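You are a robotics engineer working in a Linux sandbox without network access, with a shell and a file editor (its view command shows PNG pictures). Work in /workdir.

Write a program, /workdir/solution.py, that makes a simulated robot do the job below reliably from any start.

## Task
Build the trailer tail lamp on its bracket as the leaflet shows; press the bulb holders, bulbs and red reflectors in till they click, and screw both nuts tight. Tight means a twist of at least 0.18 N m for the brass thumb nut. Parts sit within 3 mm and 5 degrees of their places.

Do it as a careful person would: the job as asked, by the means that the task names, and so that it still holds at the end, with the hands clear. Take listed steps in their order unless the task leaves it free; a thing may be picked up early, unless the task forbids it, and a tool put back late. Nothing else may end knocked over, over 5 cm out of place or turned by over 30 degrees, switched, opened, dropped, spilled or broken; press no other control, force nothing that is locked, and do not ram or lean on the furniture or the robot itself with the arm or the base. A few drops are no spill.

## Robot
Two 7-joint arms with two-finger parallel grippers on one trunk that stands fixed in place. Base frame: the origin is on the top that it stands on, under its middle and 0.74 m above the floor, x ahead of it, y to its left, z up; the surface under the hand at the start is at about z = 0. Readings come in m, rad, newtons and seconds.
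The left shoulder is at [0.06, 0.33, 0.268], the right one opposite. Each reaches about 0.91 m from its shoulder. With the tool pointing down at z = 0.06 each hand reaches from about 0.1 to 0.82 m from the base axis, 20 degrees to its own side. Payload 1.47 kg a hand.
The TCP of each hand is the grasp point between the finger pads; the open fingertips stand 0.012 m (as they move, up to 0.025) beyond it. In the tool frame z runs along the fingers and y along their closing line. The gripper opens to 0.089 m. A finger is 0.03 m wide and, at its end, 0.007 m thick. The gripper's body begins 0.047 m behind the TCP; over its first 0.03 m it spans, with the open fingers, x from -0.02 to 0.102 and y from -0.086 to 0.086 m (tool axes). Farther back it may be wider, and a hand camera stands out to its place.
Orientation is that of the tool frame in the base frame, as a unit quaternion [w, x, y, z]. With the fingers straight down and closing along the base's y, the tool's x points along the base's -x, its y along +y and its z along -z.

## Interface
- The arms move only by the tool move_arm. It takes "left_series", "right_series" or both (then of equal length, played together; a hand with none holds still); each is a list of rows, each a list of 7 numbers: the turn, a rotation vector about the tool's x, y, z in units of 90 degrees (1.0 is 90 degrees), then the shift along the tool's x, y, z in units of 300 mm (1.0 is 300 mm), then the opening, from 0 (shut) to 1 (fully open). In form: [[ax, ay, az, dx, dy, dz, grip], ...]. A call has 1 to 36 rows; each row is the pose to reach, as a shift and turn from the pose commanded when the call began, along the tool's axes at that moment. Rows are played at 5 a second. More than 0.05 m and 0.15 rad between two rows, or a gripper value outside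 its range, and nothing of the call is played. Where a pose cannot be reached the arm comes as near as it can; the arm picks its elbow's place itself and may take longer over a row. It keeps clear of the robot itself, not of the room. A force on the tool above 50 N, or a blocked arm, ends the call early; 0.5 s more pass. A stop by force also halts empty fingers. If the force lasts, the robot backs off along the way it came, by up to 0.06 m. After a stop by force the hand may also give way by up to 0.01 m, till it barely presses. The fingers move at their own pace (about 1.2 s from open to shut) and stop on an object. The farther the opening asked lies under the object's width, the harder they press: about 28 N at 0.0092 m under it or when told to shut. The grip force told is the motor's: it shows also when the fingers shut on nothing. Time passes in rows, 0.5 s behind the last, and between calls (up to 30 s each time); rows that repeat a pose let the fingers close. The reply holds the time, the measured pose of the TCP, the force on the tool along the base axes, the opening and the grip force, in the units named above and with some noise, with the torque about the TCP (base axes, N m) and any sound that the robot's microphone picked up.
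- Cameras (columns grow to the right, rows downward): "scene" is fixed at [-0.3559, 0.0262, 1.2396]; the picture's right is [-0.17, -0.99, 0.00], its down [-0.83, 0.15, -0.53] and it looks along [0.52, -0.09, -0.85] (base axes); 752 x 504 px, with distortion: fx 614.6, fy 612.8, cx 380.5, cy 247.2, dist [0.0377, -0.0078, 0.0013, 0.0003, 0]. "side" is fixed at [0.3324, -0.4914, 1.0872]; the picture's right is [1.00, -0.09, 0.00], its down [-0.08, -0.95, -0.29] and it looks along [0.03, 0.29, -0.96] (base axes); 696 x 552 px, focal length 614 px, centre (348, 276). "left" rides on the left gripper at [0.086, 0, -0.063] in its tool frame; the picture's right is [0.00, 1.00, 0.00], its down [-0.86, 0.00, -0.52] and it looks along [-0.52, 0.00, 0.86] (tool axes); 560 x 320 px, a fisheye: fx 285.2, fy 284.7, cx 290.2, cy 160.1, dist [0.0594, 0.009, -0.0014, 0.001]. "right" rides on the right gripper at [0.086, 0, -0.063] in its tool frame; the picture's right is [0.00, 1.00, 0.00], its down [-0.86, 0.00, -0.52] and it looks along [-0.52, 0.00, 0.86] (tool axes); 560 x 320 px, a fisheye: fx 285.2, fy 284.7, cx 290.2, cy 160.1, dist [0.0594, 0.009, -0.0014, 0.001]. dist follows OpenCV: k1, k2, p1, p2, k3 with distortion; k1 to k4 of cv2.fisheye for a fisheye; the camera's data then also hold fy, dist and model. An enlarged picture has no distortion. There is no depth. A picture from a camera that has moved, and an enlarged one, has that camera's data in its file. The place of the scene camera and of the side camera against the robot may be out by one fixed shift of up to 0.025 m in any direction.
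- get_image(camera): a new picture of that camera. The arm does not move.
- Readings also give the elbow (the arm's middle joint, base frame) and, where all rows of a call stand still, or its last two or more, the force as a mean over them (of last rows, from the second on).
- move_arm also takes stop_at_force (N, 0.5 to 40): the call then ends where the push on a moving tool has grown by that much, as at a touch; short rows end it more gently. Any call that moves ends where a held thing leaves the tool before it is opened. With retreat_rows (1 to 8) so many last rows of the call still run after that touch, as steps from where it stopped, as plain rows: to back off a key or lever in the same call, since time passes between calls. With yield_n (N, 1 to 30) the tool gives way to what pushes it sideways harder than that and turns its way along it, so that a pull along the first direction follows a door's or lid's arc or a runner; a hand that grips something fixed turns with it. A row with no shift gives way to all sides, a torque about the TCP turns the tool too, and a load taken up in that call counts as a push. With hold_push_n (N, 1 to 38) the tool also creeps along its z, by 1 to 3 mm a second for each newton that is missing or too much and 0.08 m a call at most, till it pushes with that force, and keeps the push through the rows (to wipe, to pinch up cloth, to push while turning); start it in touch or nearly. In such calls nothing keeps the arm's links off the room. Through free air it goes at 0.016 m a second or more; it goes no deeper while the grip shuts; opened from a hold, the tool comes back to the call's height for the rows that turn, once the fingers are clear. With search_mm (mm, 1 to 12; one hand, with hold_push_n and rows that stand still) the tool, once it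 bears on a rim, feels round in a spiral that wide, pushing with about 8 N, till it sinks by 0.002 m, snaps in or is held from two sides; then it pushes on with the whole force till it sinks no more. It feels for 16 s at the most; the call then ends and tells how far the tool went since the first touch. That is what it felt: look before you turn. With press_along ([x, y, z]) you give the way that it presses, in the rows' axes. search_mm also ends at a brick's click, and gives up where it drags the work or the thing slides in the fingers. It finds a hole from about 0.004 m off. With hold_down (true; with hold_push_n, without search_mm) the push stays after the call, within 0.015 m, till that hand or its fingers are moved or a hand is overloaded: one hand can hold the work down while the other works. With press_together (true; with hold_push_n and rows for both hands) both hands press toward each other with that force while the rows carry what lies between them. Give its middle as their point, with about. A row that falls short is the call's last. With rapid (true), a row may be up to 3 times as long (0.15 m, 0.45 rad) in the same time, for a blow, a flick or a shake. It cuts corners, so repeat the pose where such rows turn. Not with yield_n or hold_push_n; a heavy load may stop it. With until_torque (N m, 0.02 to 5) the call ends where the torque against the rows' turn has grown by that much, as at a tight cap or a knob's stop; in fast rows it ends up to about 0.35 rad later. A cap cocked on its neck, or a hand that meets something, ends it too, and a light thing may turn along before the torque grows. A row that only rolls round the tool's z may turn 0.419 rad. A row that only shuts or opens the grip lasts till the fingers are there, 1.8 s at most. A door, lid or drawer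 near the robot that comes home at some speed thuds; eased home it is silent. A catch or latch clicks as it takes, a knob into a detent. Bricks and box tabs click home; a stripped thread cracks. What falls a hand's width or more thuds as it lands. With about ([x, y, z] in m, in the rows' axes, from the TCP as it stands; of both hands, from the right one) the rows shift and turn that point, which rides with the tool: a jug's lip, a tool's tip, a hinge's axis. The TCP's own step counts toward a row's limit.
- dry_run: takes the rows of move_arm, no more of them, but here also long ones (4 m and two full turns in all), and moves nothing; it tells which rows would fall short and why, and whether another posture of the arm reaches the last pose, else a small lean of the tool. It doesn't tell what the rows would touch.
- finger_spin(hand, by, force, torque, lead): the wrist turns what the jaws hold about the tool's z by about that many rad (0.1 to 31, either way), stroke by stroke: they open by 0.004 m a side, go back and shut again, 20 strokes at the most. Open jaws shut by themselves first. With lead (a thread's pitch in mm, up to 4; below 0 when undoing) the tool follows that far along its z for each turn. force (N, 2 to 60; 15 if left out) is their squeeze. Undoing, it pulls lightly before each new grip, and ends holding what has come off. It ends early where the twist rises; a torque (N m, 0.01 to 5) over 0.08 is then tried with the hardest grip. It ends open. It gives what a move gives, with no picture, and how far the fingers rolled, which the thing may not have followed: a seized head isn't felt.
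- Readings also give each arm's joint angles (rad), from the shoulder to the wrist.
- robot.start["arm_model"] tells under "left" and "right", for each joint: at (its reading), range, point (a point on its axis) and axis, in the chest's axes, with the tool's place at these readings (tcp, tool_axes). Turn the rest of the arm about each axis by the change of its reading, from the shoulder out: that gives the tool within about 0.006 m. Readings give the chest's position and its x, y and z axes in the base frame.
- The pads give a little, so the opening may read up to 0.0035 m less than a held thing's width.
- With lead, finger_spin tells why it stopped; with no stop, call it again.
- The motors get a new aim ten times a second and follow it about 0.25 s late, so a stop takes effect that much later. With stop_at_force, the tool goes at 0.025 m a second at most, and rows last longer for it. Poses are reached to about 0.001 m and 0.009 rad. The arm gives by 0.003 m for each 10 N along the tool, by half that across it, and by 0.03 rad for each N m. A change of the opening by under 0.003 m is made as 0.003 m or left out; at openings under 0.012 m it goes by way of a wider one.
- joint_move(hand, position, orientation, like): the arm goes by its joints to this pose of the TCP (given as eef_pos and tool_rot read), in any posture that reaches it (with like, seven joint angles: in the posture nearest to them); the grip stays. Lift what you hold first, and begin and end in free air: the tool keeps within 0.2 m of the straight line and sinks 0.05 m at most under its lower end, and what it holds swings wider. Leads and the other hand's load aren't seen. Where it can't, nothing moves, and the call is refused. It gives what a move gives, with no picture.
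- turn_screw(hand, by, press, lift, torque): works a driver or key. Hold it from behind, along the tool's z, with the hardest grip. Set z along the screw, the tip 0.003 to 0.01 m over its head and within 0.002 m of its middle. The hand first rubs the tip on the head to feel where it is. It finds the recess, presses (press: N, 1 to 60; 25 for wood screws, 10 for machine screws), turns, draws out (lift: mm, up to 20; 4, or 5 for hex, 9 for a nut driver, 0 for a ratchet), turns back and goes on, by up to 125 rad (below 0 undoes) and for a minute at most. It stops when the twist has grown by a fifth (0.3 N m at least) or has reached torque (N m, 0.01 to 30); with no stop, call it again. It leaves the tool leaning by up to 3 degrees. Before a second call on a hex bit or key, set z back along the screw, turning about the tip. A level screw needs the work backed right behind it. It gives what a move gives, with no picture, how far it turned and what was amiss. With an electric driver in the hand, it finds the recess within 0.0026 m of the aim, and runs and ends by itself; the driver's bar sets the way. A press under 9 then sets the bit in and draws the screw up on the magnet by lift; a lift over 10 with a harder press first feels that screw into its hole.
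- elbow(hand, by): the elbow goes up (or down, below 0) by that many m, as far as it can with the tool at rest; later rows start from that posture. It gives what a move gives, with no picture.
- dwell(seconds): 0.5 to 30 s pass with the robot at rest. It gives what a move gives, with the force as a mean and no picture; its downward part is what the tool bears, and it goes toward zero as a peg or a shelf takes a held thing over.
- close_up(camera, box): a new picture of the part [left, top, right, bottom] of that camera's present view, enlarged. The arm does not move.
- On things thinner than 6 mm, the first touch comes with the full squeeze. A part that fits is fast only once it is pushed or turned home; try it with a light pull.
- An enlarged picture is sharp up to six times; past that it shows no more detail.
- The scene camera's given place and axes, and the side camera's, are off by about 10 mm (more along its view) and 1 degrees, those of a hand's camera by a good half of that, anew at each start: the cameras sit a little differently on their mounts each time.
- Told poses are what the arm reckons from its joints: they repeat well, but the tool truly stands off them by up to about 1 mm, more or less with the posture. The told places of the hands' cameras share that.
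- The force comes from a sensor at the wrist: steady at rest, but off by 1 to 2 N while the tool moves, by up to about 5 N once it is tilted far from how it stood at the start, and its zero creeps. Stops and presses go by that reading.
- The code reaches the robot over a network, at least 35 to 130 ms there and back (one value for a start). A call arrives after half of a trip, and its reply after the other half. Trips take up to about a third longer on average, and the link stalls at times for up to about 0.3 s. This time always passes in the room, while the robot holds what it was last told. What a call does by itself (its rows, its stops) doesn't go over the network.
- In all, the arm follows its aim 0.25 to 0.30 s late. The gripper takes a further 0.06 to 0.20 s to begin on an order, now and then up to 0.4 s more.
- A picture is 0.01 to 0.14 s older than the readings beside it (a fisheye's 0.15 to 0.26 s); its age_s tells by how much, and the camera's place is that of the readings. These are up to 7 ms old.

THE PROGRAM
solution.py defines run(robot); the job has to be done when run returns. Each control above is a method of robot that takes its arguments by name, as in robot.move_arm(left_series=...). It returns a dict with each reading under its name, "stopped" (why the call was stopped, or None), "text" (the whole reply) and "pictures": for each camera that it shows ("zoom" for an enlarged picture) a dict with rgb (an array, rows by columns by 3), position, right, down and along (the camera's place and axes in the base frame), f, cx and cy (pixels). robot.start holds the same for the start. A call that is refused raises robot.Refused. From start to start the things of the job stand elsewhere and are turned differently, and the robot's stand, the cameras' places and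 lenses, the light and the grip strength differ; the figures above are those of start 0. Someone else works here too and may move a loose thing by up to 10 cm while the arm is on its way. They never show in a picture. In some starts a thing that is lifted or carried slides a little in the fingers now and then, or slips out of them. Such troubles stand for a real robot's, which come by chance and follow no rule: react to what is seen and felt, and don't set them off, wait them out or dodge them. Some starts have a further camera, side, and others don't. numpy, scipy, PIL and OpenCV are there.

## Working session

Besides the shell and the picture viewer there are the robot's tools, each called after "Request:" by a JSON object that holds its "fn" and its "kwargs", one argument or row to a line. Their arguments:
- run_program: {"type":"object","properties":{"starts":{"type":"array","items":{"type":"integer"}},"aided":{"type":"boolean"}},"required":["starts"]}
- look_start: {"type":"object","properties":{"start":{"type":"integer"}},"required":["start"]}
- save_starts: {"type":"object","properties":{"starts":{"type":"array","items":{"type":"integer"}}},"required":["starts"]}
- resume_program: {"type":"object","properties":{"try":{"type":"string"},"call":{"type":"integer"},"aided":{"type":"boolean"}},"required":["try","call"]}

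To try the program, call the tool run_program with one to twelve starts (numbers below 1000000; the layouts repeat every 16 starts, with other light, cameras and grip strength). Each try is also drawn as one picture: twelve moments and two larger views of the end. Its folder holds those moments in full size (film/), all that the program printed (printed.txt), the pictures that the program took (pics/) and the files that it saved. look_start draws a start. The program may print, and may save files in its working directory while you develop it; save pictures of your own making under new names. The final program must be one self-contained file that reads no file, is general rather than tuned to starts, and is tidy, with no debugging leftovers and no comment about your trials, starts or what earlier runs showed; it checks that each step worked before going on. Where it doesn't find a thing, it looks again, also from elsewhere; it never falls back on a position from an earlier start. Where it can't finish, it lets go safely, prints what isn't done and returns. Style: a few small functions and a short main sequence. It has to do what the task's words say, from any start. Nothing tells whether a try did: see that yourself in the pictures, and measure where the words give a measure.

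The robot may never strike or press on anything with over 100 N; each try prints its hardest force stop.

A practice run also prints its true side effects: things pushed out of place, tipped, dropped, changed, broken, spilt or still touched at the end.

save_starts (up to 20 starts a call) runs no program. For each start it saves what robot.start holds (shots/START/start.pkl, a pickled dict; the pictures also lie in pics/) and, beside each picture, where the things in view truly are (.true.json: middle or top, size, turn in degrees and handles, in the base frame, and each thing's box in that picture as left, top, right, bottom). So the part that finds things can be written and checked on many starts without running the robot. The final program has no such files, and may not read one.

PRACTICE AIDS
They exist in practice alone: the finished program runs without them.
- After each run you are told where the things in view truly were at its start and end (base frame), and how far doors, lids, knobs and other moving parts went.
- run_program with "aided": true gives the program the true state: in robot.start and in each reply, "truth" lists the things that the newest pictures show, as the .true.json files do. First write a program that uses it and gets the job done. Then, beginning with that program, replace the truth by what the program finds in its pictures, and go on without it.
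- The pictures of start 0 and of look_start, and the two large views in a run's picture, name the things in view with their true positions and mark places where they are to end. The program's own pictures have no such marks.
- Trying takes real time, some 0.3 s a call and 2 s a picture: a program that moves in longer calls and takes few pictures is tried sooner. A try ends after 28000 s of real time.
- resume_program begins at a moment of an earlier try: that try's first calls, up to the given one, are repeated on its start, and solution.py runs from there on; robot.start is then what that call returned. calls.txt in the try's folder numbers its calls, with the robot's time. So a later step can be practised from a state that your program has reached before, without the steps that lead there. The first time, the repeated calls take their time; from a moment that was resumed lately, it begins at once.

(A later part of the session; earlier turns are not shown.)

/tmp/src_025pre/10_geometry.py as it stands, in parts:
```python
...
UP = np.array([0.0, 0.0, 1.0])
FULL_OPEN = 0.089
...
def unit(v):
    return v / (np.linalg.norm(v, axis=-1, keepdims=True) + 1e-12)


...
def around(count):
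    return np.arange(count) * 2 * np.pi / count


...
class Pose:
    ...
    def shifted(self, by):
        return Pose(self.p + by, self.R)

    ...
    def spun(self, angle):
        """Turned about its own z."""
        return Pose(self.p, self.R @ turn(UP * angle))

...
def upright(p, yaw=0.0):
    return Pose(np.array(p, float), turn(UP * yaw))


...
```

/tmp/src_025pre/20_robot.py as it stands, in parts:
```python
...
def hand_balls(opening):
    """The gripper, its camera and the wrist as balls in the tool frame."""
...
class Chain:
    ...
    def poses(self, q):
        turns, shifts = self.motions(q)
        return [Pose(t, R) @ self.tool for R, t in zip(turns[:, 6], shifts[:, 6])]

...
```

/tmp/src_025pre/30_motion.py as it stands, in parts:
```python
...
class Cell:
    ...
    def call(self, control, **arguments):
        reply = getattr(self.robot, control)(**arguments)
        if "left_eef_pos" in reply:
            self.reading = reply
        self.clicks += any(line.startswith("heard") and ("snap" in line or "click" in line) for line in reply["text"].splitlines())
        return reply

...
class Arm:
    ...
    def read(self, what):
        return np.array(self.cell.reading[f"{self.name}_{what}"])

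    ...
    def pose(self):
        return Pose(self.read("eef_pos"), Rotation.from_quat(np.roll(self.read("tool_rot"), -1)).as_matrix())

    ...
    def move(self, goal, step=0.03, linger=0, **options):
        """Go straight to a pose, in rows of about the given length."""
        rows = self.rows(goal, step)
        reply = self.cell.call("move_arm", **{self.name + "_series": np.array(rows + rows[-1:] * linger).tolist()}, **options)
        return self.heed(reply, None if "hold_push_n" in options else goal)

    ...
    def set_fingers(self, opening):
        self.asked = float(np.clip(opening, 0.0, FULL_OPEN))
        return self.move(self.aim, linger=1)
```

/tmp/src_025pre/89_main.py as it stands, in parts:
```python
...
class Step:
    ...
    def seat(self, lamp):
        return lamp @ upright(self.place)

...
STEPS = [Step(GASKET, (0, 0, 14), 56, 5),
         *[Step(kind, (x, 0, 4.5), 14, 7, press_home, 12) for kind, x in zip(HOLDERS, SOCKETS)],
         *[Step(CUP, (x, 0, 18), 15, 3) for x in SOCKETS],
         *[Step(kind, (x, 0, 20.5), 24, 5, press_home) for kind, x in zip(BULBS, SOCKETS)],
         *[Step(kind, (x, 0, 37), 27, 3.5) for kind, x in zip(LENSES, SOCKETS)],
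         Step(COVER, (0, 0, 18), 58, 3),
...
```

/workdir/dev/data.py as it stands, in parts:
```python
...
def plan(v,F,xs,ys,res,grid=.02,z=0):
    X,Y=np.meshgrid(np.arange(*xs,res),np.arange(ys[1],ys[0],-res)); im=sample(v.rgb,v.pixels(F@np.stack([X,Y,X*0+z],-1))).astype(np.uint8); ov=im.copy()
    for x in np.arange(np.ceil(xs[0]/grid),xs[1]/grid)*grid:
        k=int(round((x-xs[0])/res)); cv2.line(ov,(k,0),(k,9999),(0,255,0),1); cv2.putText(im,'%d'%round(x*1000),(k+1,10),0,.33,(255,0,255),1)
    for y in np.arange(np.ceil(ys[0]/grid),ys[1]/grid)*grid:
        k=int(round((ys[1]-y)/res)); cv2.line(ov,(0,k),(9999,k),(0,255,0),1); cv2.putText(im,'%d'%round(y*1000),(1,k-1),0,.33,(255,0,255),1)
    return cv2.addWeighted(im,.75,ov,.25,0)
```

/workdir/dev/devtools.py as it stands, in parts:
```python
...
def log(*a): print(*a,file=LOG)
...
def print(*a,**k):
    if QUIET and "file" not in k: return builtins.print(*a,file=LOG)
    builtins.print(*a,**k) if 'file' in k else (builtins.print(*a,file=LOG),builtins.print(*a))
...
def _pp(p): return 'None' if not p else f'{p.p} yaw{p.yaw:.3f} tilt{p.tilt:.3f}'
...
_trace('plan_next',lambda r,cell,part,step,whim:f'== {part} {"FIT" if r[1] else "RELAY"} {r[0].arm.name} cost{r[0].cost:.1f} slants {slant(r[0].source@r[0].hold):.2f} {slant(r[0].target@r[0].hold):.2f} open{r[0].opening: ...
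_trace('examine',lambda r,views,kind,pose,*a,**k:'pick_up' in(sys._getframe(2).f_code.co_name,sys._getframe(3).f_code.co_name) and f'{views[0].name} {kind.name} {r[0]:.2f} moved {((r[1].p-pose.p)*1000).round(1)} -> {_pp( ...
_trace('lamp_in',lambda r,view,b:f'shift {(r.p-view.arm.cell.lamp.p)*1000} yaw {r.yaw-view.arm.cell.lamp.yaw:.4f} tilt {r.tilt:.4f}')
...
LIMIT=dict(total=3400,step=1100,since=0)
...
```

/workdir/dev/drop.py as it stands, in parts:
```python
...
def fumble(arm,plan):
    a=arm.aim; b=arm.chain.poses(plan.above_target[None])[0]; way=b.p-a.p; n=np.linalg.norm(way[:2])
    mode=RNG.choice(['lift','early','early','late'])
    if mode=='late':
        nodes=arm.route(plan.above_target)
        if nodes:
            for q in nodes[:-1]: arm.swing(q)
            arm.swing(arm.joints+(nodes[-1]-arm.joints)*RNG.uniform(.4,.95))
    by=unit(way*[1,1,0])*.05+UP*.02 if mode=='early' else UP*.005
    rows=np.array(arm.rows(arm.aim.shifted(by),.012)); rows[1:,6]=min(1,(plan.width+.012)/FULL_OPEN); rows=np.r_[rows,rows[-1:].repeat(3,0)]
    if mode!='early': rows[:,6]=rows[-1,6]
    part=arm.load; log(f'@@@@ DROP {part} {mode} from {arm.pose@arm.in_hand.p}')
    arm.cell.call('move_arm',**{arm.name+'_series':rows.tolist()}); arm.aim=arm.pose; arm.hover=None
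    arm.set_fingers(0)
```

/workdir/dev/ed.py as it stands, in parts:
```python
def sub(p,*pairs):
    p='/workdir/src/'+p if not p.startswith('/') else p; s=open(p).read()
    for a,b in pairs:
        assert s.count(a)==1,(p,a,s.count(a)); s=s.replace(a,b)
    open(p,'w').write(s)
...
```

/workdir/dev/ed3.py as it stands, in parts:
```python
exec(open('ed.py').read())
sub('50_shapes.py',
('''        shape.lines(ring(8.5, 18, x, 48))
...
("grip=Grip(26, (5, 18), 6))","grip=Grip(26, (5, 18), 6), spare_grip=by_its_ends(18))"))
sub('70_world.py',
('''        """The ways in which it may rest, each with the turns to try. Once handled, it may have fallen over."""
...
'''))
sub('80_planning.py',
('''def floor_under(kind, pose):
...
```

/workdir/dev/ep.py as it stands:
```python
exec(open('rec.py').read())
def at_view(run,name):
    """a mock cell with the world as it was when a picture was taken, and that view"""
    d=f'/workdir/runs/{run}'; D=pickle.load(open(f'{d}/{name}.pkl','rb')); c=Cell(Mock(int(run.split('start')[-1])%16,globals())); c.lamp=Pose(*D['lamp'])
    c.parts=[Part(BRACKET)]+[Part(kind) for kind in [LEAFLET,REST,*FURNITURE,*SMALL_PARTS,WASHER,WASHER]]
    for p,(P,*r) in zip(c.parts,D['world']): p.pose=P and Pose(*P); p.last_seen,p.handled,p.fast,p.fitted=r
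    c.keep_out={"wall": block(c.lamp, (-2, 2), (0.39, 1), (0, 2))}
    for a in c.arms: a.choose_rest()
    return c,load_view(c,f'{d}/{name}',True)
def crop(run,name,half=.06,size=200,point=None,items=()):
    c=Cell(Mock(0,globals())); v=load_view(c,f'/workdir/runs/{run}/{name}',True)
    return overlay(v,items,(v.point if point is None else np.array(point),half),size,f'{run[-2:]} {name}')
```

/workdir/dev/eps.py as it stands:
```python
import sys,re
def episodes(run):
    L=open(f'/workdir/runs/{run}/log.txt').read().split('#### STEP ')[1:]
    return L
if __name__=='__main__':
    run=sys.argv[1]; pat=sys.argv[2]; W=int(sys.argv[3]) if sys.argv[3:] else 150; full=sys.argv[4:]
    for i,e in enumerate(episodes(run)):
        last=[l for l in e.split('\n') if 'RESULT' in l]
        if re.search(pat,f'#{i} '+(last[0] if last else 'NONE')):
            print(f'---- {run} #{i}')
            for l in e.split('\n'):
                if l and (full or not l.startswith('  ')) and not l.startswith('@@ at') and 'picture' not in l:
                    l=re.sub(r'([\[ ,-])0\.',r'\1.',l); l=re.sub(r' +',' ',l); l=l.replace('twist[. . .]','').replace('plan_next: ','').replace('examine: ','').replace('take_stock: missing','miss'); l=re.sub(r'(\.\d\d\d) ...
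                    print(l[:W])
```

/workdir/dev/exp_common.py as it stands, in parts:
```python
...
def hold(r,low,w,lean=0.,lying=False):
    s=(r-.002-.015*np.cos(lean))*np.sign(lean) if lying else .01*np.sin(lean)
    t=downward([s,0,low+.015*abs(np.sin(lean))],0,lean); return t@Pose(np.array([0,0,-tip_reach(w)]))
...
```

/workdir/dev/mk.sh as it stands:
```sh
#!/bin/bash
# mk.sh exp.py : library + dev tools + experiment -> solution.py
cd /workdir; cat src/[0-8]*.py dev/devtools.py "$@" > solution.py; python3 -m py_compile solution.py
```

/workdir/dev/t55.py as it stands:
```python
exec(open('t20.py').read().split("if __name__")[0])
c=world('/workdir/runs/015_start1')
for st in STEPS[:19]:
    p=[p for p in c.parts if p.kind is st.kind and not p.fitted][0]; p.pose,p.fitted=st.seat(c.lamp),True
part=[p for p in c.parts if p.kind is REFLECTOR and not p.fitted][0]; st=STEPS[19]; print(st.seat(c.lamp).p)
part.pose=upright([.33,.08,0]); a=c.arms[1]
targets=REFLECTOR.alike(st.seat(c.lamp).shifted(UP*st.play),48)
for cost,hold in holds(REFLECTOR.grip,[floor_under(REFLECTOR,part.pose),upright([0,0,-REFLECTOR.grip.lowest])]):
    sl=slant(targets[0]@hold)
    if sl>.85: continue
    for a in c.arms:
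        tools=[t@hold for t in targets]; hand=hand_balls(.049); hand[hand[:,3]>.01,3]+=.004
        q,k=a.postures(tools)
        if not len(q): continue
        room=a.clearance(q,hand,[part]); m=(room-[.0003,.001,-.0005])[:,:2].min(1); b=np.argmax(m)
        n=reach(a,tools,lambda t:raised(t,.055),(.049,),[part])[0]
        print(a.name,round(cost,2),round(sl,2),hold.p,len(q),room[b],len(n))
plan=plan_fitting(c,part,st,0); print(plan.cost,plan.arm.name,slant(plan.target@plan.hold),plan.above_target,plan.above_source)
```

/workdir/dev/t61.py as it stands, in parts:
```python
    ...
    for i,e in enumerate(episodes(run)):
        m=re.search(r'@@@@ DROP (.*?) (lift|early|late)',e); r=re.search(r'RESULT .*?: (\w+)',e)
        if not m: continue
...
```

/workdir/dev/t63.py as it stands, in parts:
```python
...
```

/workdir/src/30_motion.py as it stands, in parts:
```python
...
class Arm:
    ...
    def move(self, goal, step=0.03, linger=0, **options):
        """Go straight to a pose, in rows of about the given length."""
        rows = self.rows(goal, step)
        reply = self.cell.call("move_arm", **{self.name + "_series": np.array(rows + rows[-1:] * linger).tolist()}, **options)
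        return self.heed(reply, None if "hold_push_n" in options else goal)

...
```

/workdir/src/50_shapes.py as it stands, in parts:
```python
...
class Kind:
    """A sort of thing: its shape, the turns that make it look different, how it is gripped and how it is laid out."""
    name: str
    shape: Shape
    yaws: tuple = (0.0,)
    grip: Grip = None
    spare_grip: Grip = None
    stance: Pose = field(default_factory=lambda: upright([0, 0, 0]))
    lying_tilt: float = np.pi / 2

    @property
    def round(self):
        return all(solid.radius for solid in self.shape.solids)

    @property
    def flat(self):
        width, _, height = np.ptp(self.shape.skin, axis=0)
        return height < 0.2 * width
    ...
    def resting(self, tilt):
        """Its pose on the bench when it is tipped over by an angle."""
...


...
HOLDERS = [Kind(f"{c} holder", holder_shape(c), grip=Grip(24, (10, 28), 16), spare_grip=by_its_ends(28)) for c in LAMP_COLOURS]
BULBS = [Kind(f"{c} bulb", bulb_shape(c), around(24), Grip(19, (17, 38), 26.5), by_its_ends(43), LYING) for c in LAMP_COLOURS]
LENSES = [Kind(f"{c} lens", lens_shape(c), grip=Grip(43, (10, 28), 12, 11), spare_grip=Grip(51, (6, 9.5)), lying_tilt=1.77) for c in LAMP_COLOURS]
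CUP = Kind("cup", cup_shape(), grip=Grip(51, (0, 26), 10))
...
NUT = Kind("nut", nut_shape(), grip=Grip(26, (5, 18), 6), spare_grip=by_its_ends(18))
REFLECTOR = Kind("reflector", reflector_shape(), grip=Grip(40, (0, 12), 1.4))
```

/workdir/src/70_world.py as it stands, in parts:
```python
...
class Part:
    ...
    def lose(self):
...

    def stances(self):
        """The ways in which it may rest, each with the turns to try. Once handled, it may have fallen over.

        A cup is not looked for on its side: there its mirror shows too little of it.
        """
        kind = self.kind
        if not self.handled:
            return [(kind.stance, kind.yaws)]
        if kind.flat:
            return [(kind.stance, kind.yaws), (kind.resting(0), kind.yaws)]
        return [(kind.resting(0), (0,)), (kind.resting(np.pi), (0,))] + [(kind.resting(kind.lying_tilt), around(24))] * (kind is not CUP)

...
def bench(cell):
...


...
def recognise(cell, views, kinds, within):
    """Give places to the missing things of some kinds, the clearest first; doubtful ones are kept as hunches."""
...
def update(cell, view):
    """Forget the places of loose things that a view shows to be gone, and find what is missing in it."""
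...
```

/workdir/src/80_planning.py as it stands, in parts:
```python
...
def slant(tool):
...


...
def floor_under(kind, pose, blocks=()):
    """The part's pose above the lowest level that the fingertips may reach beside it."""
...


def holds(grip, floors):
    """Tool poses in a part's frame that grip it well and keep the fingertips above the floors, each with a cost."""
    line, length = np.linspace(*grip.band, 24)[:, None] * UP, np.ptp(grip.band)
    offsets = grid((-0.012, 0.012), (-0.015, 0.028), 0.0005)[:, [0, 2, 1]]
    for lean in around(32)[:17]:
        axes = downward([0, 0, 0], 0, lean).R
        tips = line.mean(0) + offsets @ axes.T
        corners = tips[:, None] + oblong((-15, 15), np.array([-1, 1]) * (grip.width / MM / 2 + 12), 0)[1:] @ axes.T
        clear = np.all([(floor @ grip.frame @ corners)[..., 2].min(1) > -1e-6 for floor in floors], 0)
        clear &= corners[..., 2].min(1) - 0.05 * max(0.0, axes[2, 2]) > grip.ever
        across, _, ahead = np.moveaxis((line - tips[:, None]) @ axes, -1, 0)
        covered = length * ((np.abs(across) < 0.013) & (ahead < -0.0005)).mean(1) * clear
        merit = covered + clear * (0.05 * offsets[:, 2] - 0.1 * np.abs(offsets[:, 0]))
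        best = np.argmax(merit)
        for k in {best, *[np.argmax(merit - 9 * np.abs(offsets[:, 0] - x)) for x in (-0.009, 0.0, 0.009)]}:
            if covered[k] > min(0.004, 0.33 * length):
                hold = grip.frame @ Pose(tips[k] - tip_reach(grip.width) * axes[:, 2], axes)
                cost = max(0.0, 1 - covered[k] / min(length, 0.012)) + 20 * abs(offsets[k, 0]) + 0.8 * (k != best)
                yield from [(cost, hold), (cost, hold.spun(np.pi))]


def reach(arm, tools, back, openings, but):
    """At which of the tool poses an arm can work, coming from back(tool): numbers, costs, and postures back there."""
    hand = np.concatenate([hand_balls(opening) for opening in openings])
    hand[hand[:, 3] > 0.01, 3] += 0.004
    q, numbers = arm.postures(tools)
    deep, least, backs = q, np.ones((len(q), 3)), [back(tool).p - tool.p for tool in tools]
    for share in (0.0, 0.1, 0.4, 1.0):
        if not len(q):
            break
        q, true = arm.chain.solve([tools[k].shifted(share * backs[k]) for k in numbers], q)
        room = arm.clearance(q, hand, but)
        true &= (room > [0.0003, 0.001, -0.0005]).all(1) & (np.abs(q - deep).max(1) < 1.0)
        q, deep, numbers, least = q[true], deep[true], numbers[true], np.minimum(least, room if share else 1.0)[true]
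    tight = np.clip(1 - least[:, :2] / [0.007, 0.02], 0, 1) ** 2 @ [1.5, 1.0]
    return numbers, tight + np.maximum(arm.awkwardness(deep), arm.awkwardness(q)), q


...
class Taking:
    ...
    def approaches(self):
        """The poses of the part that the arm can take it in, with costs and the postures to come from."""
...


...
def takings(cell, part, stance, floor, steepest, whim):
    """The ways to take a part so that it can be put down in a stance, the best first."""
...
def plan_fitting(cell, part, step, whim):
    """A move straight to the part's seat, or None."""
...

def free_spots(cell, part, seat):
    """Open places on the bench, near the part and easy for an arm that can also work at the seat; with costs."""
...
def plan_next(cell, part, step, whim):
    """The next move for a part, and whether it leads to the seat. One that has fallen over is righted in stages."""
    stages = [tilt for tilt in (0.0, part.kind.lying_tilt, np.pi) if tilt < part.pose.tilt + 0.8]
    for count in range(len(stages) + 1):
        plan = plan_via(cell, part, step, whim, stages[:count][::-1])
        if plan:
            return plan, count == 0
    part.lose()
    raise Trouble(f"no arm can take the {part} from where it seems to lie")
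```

View /tmp/a.png

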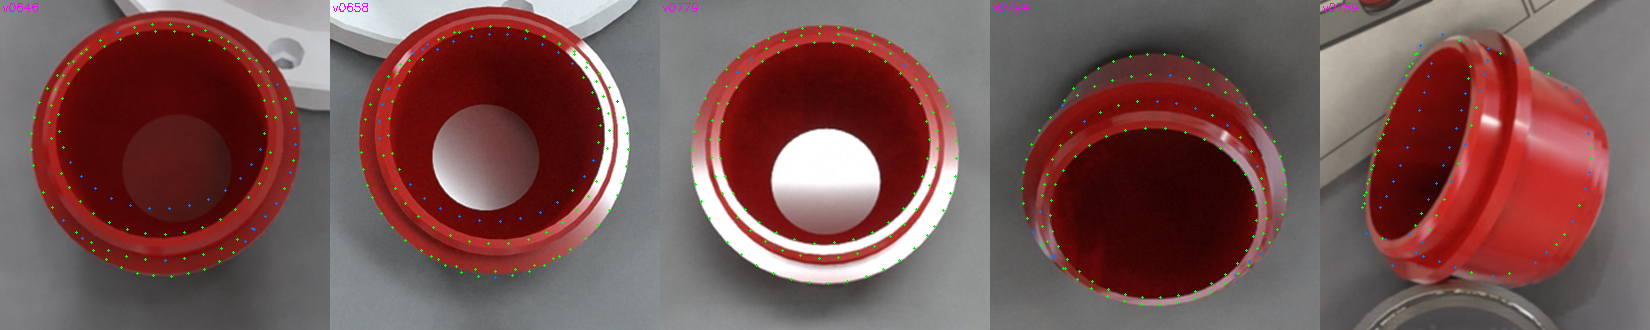

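```bash
cd /workdir/dev; export OMP_NUM_THREADS=1 OPENBLAS_NUM_THREADS=1; python3 - <<'E'
exec(open('ed.py').read())
sub('50_shapes.py',("    lying_tilt: float = np.pi / 2\n","    tilts: tuple = (np.pi / 2,)  # at which it can lie\n"),("lying_tilt=1.77","tilts=(1.77, 2.25, 2.75)"))
sub('70_world.py',("[(kind.resting(kind.lying_tilt), around(24))] * (kind is not CUP)","[(kind.resting(t), around(24)) for t in kind.tilts if kind is not CUP]"))
sub('80_planning.py',("part.kind.lying_tilt","part.kind.tilts[0]"))
E
cat > t67.py <<'E'
exec(open('ep.py').read()); import time
c,v=at_view('024_start81','v0185'); kind=NUT; P=[0.2978,-0.21,0.0105]
part=min([p for p in c.parts if p.kind is kind],key=lambda p:0 if not p.pose else np.linalg.norm(p.middle-P)); part.lose(); part.handled=True
recognise(c,[v],[kind],bench(c)); st=STEPS[16]
stance=kind.resting(np.pi); ways=takings(c,part,stance,floor_under(kind,stance),1.25,0); print(len(ways))
for w in ways[:6]: print(w.arm.name,round(w.cost,2),round(slant(part.pose@w.hold),2),len(w.approaches[0]))
spots=list(free_spots(c,part,st.seat(c.lamp))); print([(s[:2].round(2).tolist(),round(float(k),1)) for s,k in spots])
for s,_ in spots[:3]:
    part.pose=upright(s)@stance; t=time.time(); L=kind.resting(np.pi/2); ways=takings(c,part,L,floor_under(kind,L),1.25,0)
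    print(s,[(w.arm.name[0],round(float(w.cost),1),round(float(slant(part.pose@w.hold)),2),round(float(slant(L@w.hold)),2),len(w.approaches[0])) for w in ways[:60] if w.opening>.04][:14])
    part.pose=upright(s); print('upright fit',bool(plan_fitting(c,part,st,0)))
E
timeout 300 python3 -u t67.py; timeout 200 python3 -u t63.py
```

```text
128
left 0.44 0.0 47
right 0.44 0.0 0
left 0.44 0.0 47
right 0.44 0.0 0
left 0.79 0.2 52
right 0.79 0.2 43
[([0.33, -0.11], 0.5), ([0.33, -0.25], 0.6), ([0.45, 0.11], 1.0), ([0.53, 0.11], 1.0), ([0.33, 0.21], 1.0), ([0.39, 0.25], 1.1), ([0.45, -0.47], 1.1), ([0.33, 0.07], 1.1), ([0.21, 0.05], 1.2), ([0.37, -0.17], 1.2), ([0.35, 0.31], 1.3), ([0.25, 0.21], 1.3), ([0.53, -0.47], 1.3), ([0.43, -0.55], 1.3), ([0.31, -0.59], 1.3), ([0.37, -0.05], 1.3), ([0.35, -0.33], 1.4), ([0.51, -0.55], 1.4), ([0.21, 0.27], 1.4), ([0.41, 0.17], 1.4), ([0.29, 0.27], 1.5), ([0.55, 0.19], 1.5), ([0.51, -0.63], 1.6), ([0.17, 0.21], 1.7)]
[ 0.3296 -0.1103  0.    ] [('l', 2.4, 1.18, 0.39, 0), ('r', 2.4, 1.18, 0.39, 0), ('l', 4.7, 1.18, 0.39, 0), ('r', 4.7, 1.18, 0.39, 0)]
upright fit True
[ 0.33   -0.2503  0.    ] [('l', 2.4, 1.18, 0.39, 0), ('r', 2.4, 1.18, 0.39, 0), ('l', 4.7, 1.18, 0.39, 0), ('r', 4.7, 1.18, 0.39, 0)]
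upright fit True
[0.4489 0.1101 0.    ] [('l', 2.4, 1.18, 0.39, 0), ('r', 2.4, 1.18, 0.39, 0), ('l', 4.7, 1.18, 0.39, 0), ('r', 4.7, 1.18, 0.39, 0)]
upright fit True
88 v0646 [0.81, 0.71, 0.51, 0.7, 0.92]
88 v0653 [0.0, 0.0, 0.59, 0.48, 0.66]
88 v0658 [0.78, 0.75, 0.56, 0.73, 0.94]
84 v0779 [0.87, 0.95, 0.3, 0.64, 0.86]
84 v0794 [0.64, 0.82, 0.46, 0.56, 0.69]
84 v0798 [0.8, 0.96, 0.23, 0.67, 0.89]
83 v0904 [0.65, 0.91, 0.36, 0.56, 0.76]
83 v0919 [0.73, 0.92, 0.36, 0.59, 0.83]
88 v0286 [0.53, 0.94, 0.44, 0.67, 0.88]
89 v0835 [0.0, 0.82, 0.43, 0.53, 0.6]
89 v0849 [0.0, 0.87, 0.39, 0.65, 0.82]
89 v0759 [0.43, 0.26, 0.5, 0.74, 0.38]
```

```bash
cd /workdir/dev; export OMP_NUM_THREADS=1 OPENBLAS_NUM_THREADS=1; cat > t68.py <<'E'
exec(open('ep.py').read()); import time
src=open('/workdir/src/80_planning.py').read(); i=src.index('def holds'); j=src.index('def reach')
exec(src[i:j].replace('around(32)[:17]','around(64)[:33]').replace('if covered[k] > min(0.004, 0.33 * length):','if covered[k] > 0.001:').replace('yield from [(cost, hold), (cost, hold.spun(np.pi))]','yield from [((cost,covered[k]), hold), ((cost,covered[k]), hold.spun(np.pi))]'))
for kind in (NUT,HOLDERS[0],REFLECTOR,LENSES[0],CUP):
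  for a,b in ((np.pi,kind.tilts[0]),(kind.tilts[0],0)):
    A,B=kind.resting(a),kind.resting(b); out=[]
    for grip in filter(None,(kind.grip,kind.spare_grip)):
      hand=hand_balls(grip.width+.009); hand=hand[hand[:,3]>.01]
      for (cost,cov),h in holds(grip,[floor_under(kind,A),floor_under(kind,B)]):
        s=slant(A@h),slant(B@h); room=[((P@h@hand[:,:3])[:,2]-hand[:,3]).min() for P in (A,B)]
        if max(s)<1.3 and min(room)>-.002 and cost<1.2: out.append(f'{s[0]:.2f}/{s[1]:.2f} w{grip.width*1000:.0f} c{cov*1000:.0f} r{min(room)*1000:.0f}')
    print(kind.name,round(a,1),'; '.join(dict.fromkeys(out)))
E
timeout 300 python3 -u t68.py
```

```text
nut 3.1 1.18/0.39 w26 c8 r3; 1.08/0.49 w26 c3 r15; 0.98/0.59 w26 c1 r23; 0.49/1.08 w26 c2 r15; 0.39/1.18 w26 c3 r3
nut 1.6 1.18/0.39 w26 c8 r3; 1.08/0.49 w26 c7 r15; 0.98/0.59 w26 c5 r23; 0.88/0.69 w26 c5 r11; 0.79/0.79 w26 c4 r-0; 0.79/0.79 w26 c4 r-1; 0.69/0.88 w26 c5 r11; 0.59/0.98 w26 c5 r23; 0.49/1.08 w26 c9 r15; 0.39/1.18 w26 c11 r3
orange holder 3.1 1.18/0.39 w24 c11 r3; 1.08/0.49 w24 c7 r15; 0.98/0.59 w24 c5 r23; 0.88/0.69 w24 c4 r12; 0.79/0.79 w24 c4 r-1; 0.69/0.88 w24 c4 r11; 0.59/0.98 w24 c5 r23; 0.49/1.08 w24 c6 r15; 0.39/1.18 w24 c8 r3
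orange holder 1.6 1.18/0.39 w24 c16 r4; 1.18/0.39 w24 c17 r3; 1.08/0.49 w24 c14 r17; 1.08/0.49 w24 c16 r15; 0.98/0.59 w24 c15 r23; 0.98/0.59 w24 c11 r23; 0.88/0.69 w24 c14 r11; 0.79/0.79 w24 c14 r-1; 0.69/0.88 w24 c14 r11; 0.69/0.88 w24 c9 r11; 0.59/0.98 w24 c14 r23; 0.59/0.98 w24 c11 r23; 0.49/1.08 w24 c16 r15; 0.49/1.08 w24 c14 r17; 0.39/1.18 w24 c18 r4; 0.29/1.28 w24 c13 r1
reflector 3.1 1.18/0.39 w40 c10 r2; 1.08/0.49 w40 c10 r14; 0.98/0.59 w40 c10 r24; 0.88/0.69 w40 c10 r11; 0.79/0.79 w40 c8 r-1; 0.69/0.88 w40 c7 r10; 0.59/0.98 w40 c7 r21; 0.49/1.08 w40 c7 r15; 0.39/1.18 w40 c8 r3
reflector 1.6 1.18/0.39 w40 c6 r3; 1.08/0.49 w40 c5 r15; 0.98/0.59 w40 c5 r21; 0.88/0.69 w40 c6 r10; 0.79/0.79 w40 c6 r-1; 0.79/0.79 w40 c6 r-2; 0.69/0.88 w40 c8 r11; 0.59/0.98 w40 c8 r24; 0.49/1.08 w40 c8 r14; 0.39/1.18 w40 c8 r2
orange lens 3.1 1.28/0.10 w51 c3 r6; 1.18/0.19 w51 c3 r17; 1.18/0.19 w51 c3 r2; 1.18/0.19 w51 c3 r8; 1.08/0.29 w51 c3 r29; 1.08/0.29 w51 c3 r20; 1.08/0.29 w51 c3 r14; 0.98/0.39 w51 c3 r40; 0.98/0.39 w51 c3 r31; 0.98/0.39 w51 c3 r25; 0.88/0.49 w51 c3 r32; 0.88/0.49 w51 c3 r33; 0.88/0.49 w51 c3 r1; 0.79/0.59 w51 c3 r3; 0.79/0.59 w51 c3 r21; 0.79/0.59 w51 c3 r13; 0.79/0.59 w51 c3 r28; 0.69/0.68 w51 c3 r26; 0.69/0.68 w51 c3 r10; 0.69/0.68 w51 c3 r14; 0.69/0.68 w51 c3 r9; 0.69/0.68 w51 c3 r16; 0.59/0.78 w51 c3 r26; 0.59/0.78 w51 c3 r21; 0.59/0.78 w51 c3 r4; 0.59/0.78 w51 c3 r36; 0.49/0.88 w51 c3 r32; 0.49/0.88 w51 c3 r33; 0.39/0.98 w51 c3 r32; 0.39/0.98 w51 c3 r26; 0.29/1.08 w51 c3 r14; 0.29/1.08 w51 c3 r21; 0.20/1.18 w51 c3 r10; 0.20/1.18 w51 c3 r2; 0.10/1.27 w51 c3 r-0
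orange lens 1.8 1.18/0.59 w43 c13 r2; 1.18/0.59 w43 c8 r9; 1.08/0.69 w43 c12 r14; 0.98/0.79 w43 c11 r10; 0.98/0.79 w43 c13 r7; 0.79/0.98 w43 c14 r-2; 0.79/0.98 w43 c14 r-0; 0.69/1.08 w43 c14 r11; 0.69/1.08 w43 c14 r13; 0.59/1.18 w43 c14 r11; 0.49/1.28 w43 c13 r-1; 0.49/1.28 w43 c14 r-1; 1.18/0.59 w51 c3 r3; 1.18/0.59 w51 c3 r1; 1.08/0.69 w51 c3 r9; 0.79/0.98 w51 c3 r1; 0.69/1.08 w51 c3 r14; 0.59/1.18 w51 c3 r2
cup 3.1 1.18/0.39 w51 c17 r2; 1.18/0.39 w51 c22 r2; 1.08/0.49 w51 c17 r14; 1.08/0.49 w51 c22 r14; 0.98/0.59 w51 c17 r22; 0.98/0.59 w51 c22 r25; 0.88/0.69 w51 c18 r10; 0.88/0.69 w51 c11 r24; 0.88/0.69 w51 c22 r15; 0.79/0.79 w51 c13 r10; 0.79/0.79 w51 c22 r1; 0.69/0.88 w51 c14 r9; 0.69/0.88 w51 c20 r10; 0.69/0.88 w51 c22 r9; 0.59/0.98 w51 c20 r23; 0.59/0.98 w51 c16 r21; 0.59/0.98 w51 c22 r21; 0.49/1.08 w51 c22 r14; 0.49/1.08 w51 c17 r14; 0.49/1.08 w51 c17 r22; 0.39/1.18 w51 c18 r9; 0.39/1.18 w51 c15 r2; 0.39/1.18 w51 c11 r19; 0.39/1.18 w51 c21 r4; 0.29/1.28 w51 c16 r6
cup 1.6 1.28/0.29 w51 c16 r6; 1.18/0.39 w51 c18 r9; 1.18/0.39 w51 c15 r2; 1.18/0.39 w51 c21 r4; 1.18/0.39 w51 c11 r19; 1.08/0.49 w51 c17 r14; 1.08/0.49 w51 c22 r14; 1.08/0.49 w51 c17 r22; 0.98/0.59 w51 c20 r23; 0.98/0.59 w51 c16 r21; 0.98/0.59 w51 c22 r21; 0.88/0.69 w51 c14 r9; 0.88/0.69 w51 c22 r9; 0.88/0.69 w51 c20 r10; 0.79/0.79 w51 c13 r10; 0.79/0.79 w51 c22 r1; 0.69/0.88 w51 c18 r10; 0.69/0.88 w51 c11 r24; 0.69/0.88 w51 c22 r15; 0.59/0.98 w51 c22 r25; 0.59/0.98 w51 c17 r22; 0.49/1.08 w51 c17 r14; 0.49/1.08 w51 c22 r14; 0.39/1.18 w51 c22 r2; 0.39/1.18 w51 c17 r2
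```

```bash
cd /workdir/runs; cat 02[2-4]*/log.txt | grep -o "== [a-z ]* [A-Z]* [a-z]* cost[0-9.]* slants [0-9.]* [0-9.]*" | awk '{print $(NF-6),$(NF-5),$(NF-1),$NF}' | awk '$3>1.05||$4>0.65' | sort | uniq -c | sort -rn | head -20; cd ../dev; python3 eps.py 024_start83 "#15" 140 | head -30
```

```text
      9 lens RELAY 0.79 0.79
      9 bulb RELAY 0.79 0.79
      8 lens RELAY 0.59 0.98
      4 bulb RELAY 0.77 0.79
      4 bulb RELAY 0.62 0.98
      3 cup RELAY 0.59 0.98
      3 cup FIT 1.07 0.39
      3 bulb RELAY 0.61 0.98
      3 bulb RELAY 0.60 0.98
      3 bulb RELAY 0.59 0.98
      3 bulb RELAY 0.42 1.18
      3 bulb RELAY 0.40 1.18
      2 bulb RELAY 0.76 0.79
      2 bulb RELAY 0.74 0.79
      2 bulb RELAY 0.58 0.98
      2 bulb RELAY 0.57 0.98
      1 nut RELAY 1.18 0.39
      1 nut RELAY 1.08 0.59
      1 nut RELAY 0.61 0.98
      1 lens RELAY 0.42 0.98
---- 024_start83 #15
17 nut at call 611 clock 1000
== nut FIT left cost0.3 slants .00 .00 open0.044  from [.752 .480 .000] to [.318 .077 .066 ]
v0615 nut .75 -> [.751 .480 .000] yaw2.618 tilt0.000
@@@@ DROP nut early from [.752 .480 .060]
the nut slipped out of the fingers; trying again
miss gasket's rest, orange bulb | hunches orange bulb .49 [.72 .767], orange bulb .40 [.874 .151], orange bulb .33 [-.291 -.068], gasket's r
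== nut RELAY left cost3.3 slants 1.18 .39 open0.044  from [.710 .407 .020] to [.682 .403 .012]
v0630 nut .73 -> [.710 .407 .018] yaw-1.047 tilt3.142
v0630 nut .58 -> [ .708 .410 -.000] yaw2.094 tilt0.000
check_load: v0637 shift [ . .3 -. ] turn [-. -. -.] edges .22
== nut RELAY left cost2.8 slants .98 .59 open0.044  from [.682 .403 .012] to [.664 .381 . ]
v0646 nut .14 -> [.685 .401 .012] yaw0.820 tilt1.571
v0646 nut .17 -> [.673 .384 .012] yaw1.210 tilt1.507
miss gasket's rest, orange bulb, nut | hunches orange bulb .49 [.72 .767], orange bulb .40 [.874 .151], orange bulb .33 [-.291 -.068], gaske
miss gasket's rest, orange bulb, nut | hunches orange bulb .49 [.72 .767], orange bulb .40 [.874 .151], orange bulb .33 [-.291 -.068], gaske
miss gasket's rest, orange bulb, nut | hunches orange bulb .49 [.72 .767], orange bulb .40 [.874 .151], orange bulb .33 [-.291 -.068], gaske
miss gasket's rest, orange bulb | hunches orange bulb .49 [.72 .767], orange bulb .40 [.874 .151], orange bulb .33 [-.291 -.068], gasket's r
== nut RELAY left cost7.3 slants 1.05 .59 open0.051 twist[-.5 . . ] from [.687 .401 .013 ] to [.664 .381 . ]
v0660 nut .37 -> [.686 .400 .014 ] yaw1.049 tilt1.579
v0660 nut .28 -> [.675 .381 .012] yaw1.030 tilt1.487
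miss gasket's rest, orange bulb, nut | hunches orange bulb .49 [.72 .767], orange bulb .40 [.874 .151], orange bulb .33 [-.291 -.068], gaske
miss gasket's rest, orange bulb | hunches orange bulb .49 [.72 .767], orange bulb .40 [.874 .151], orange bulb .33 [-.291 -.068], gasket's r
== nut RELAY left cost0.7 slants .15 .00 open0.044  from [.687 .403 .012] to [.686 .391 .012]
v0667 nut .75 -> [.686 .399 .015] yaw1.051 tilt1.591
v0667 nut .19 -> [.678 .385 .011] yaw1.050 tilt1.481
== nut RELAY left cost2.8 slants .61 .98 open0.044  from [.686 .399 .015] to [.664 .381 . ]
v0671 nut .78 -> [.686 .400 .013] yaw1.042 tilt1.596
v0671 nut .58 -> [.675 .380 .012] yaw1.045 tilt1.545
check_load: v0681 shift [.1 1.1 .3] turn [-. -.001 -. ] edges .66
```

```bash
cd /workdir/runs; sed -i 's/hand\[hand\[:, 3\] > 0.01, 3\] += 0.004/hand[hand[:, 3] > 0.01, 3] += 0.003/' ../src/80_planning.py; for f in 02[0-3]*/log.txt; do python3 - $f <<'E'
import sys,re
L=open(sys.argv[1]).read().split('\n')
for i,l in enumerate(L):
    if 'slipped out' in l and 'trying' in l:
        prev=[x for x in L[max(0,i-4):i] if x.startswith('  [')][-2:]; nxt=[x for x in L[i:] if '==' in x][:1]
        print(sys.argv[1][:12],l[:24],'|',' || '.join(re.sub(r' F\[.*?\]| +(?= )','',p)[:95] for p in prev),'|',re.sub(r' +',' ',re.sub(r'.*from','',nxt[0]))[:30] if nxt else '')
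E
done
```

```text
023_start73/ the nut slipped out of t |  [568] 985s move_ r p[0.3849,0.3079,0.0887] w0.0252  ||  [569] 987s joint r p[0.3776,0.216,0.1496] w0.0 stopped (right hand): the held thing left the t | 
023_start74/ the nut slipped out of t |  [642] 1246s move_ l p[0.4867,0.4294,0.0294] w0.026  ||  [643] 1247s move_ l p[0.4872,0.4296,0.0892] w0.0 stopped in row 4 (left hand): the held thing  |  [0.4882 0.4283 0.001 ] to [ 0
```

```bash
cd /workdir/dev; export OMP_NUM_THREADS=1 OPENBLAS_NUM_THREADS=1; timeout 100 python3 -u t55.py 2>&1 | tail -8; timeout 450 python3 -u t20.py t1 38 35 44
```

```text
right 0.55 0.79 [-0.0077  0.      0.0293] 44 [-0.0105 -0.011   0.0117] 0
left 0.55 0.79 [-0.0077  0.      0.0293] 110 [-0.0162 -0.0044  0.0021] 0
right 0.55 0.79 [-0.0077  0.      0.0293] 111 [-0.0105 -0.011   0.0021] 0
left 1.52 0.79 [-0.0105  0.      0.0293] 113 [-0.0162 -0.0122  0.0117] 0
right 1.52 0.79 [-0.0105  0.      0.0293] 45 [-0.0078 -0.0094  0.0117] 0
left 1.52 0.79 [-0.0105  0.      0.0293] 110 [-0.0162 -0.0068  0.0021] 0
right 1.52 0.79 [-0.0105  0.      0.0293] 116 [-0.0078 -0.0094  0.0021] 0
3.5611170571193465 right 0.3927014984197976 [ 1.1163  0.2696 -1.6422  2.6796 -2.8876 -0.8948  2.7529] [ 1.0829  0.5596  0.0113  1.6421 -0.1897  1.2972 -0.3929]
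   mock: falls short [ 0.1641 -0.3744  0.0923]
   mock: falls short [ 0.1641 -0.3744  0.0923]
t1 205 bulb l4.7/0.4\1.2 r1.4 Pr0.0 [27s]; bulb r3.2/1.0\0.6 NOWAY l3.9/0.8\0.8 r1.3 Pr0.0 [42s]; refl r3.6/0.4\0.4 Pr0.6 [32s]
35 97 bulb l4.0/0.8\0.8 l2.2/0.6\1.0 l0.1 Pl0.0 [32s]
   mock: falls short [-0.06599366  0.11197517  0.09412577]
   mock: falls short [ 0.16330445 -0.37518945  0.09222383]
   mock: falls short [ 0.16330454 -0.37518949  0.09222372]
38 163 bulb r3.6/0.6\1.0 r1.1 Pr0.0 [26s]; refl r3.6/0.4\0.4 Pr0.6 [35s]
44 87 bulb l4.8/0.4\1.2 l0.2 Pl0.0
```

```bash
cd /workdir/dev; cat > e16.py <<'E'
# practice only: full job, letting go of loads on the way
RNG=np.random.default_rng(); DROPPED=[]
CHANCE=dict(gasket=.1,holder=.3,cup=.3,bulb=.1,lens=.7,cover=.15,washer=.6,nut=.6,reflector=.6)
def fumble(arm,plan):
    a=arm.aim; b=arm.chain.poses(plan.above_target[None])[0]; way=unit((b.p-a.p)*[1,1,0]); mode=RNG.choice(['lift','early','early','fast'])
    if mode=='lift': arm.move(arm.aim.shifted(-UP*RNG.uniform(0,.035)))
    by,step={'lift':(UP*.02,.011),'early':(way*.05+UP*.02,.012),'fast':(way*.1+UP*.07,.025)}[mode]
    rows=np.array(arm.rows(arm.aim.shifted(by),step)); rows[1:,6]=min(1,(plan.width+.012)/FULL_OPEN); rows=np.r_[rows,rows[-1:].repeat(3,0)]
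    part=arm.load; log(f'@@@@ DROP {part} {mode} from {arm.pose@arm.in_hand.p}')
    arm.cell.call('move_arm',**{arm.name+'_series':rows.tolist()}); arm.aim=arm.pose; arm.hover=None
    arm.set_fingers(0)
_pu=pick_up
def pick_up(cell,part,plan):
    ok=_pu(cell,part,plan)
    if ok and id(part) not in DROPPED:
        DROPPED.append(id(part))
        if RNG.random()<CHANCE[str(part).split()[-1]]: fumble(plan.arm,plan)
    return ok
_pn=plan_next
def plan_next(cell,part,step,whim):
    log('@@ at',_pp(part.pose),part.middle); return _pn(cell,part,step,whim)
_inst3=install
def install(cell,step):
    t=cell.reading['clock']
    try: _inst3(cell,step)
    except BaseException as e: log(f'@@@@ RESULT {step.kind.name}: FAIL {e!r}'); raise
    log(f'@@@@ RESULT {step.kind.name}: OK in {cell.reading["clock"]-t:.0f}s')
_run2=run
def run(robot):
    LIMIT.update(total=4500,step=700); _run2(robot)
E
sed -i "s/(lift|early|late)/(lift|early|late|fast)/" t61.py; sed -i "s/_trace('examine',lambda r,views,kind,pose,\*a,\*\*k:'pick_up' in(sys._getframe(2).f_code.co_name,sys._getframe(3).f_code.co_name) and/_trace('examine',lambda r,views,kind,pose,*a,**k:'pick_up' in(sys._getframe(2).f_code.co_name,sys._getframe(3).f_code.co_name*(sys._getframe(2).f_code.co_name[0]=='<')) and r[0]>.3 and/" devtools.py; ./mk.sh dev/e16.py
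```

```text
(no output)
```

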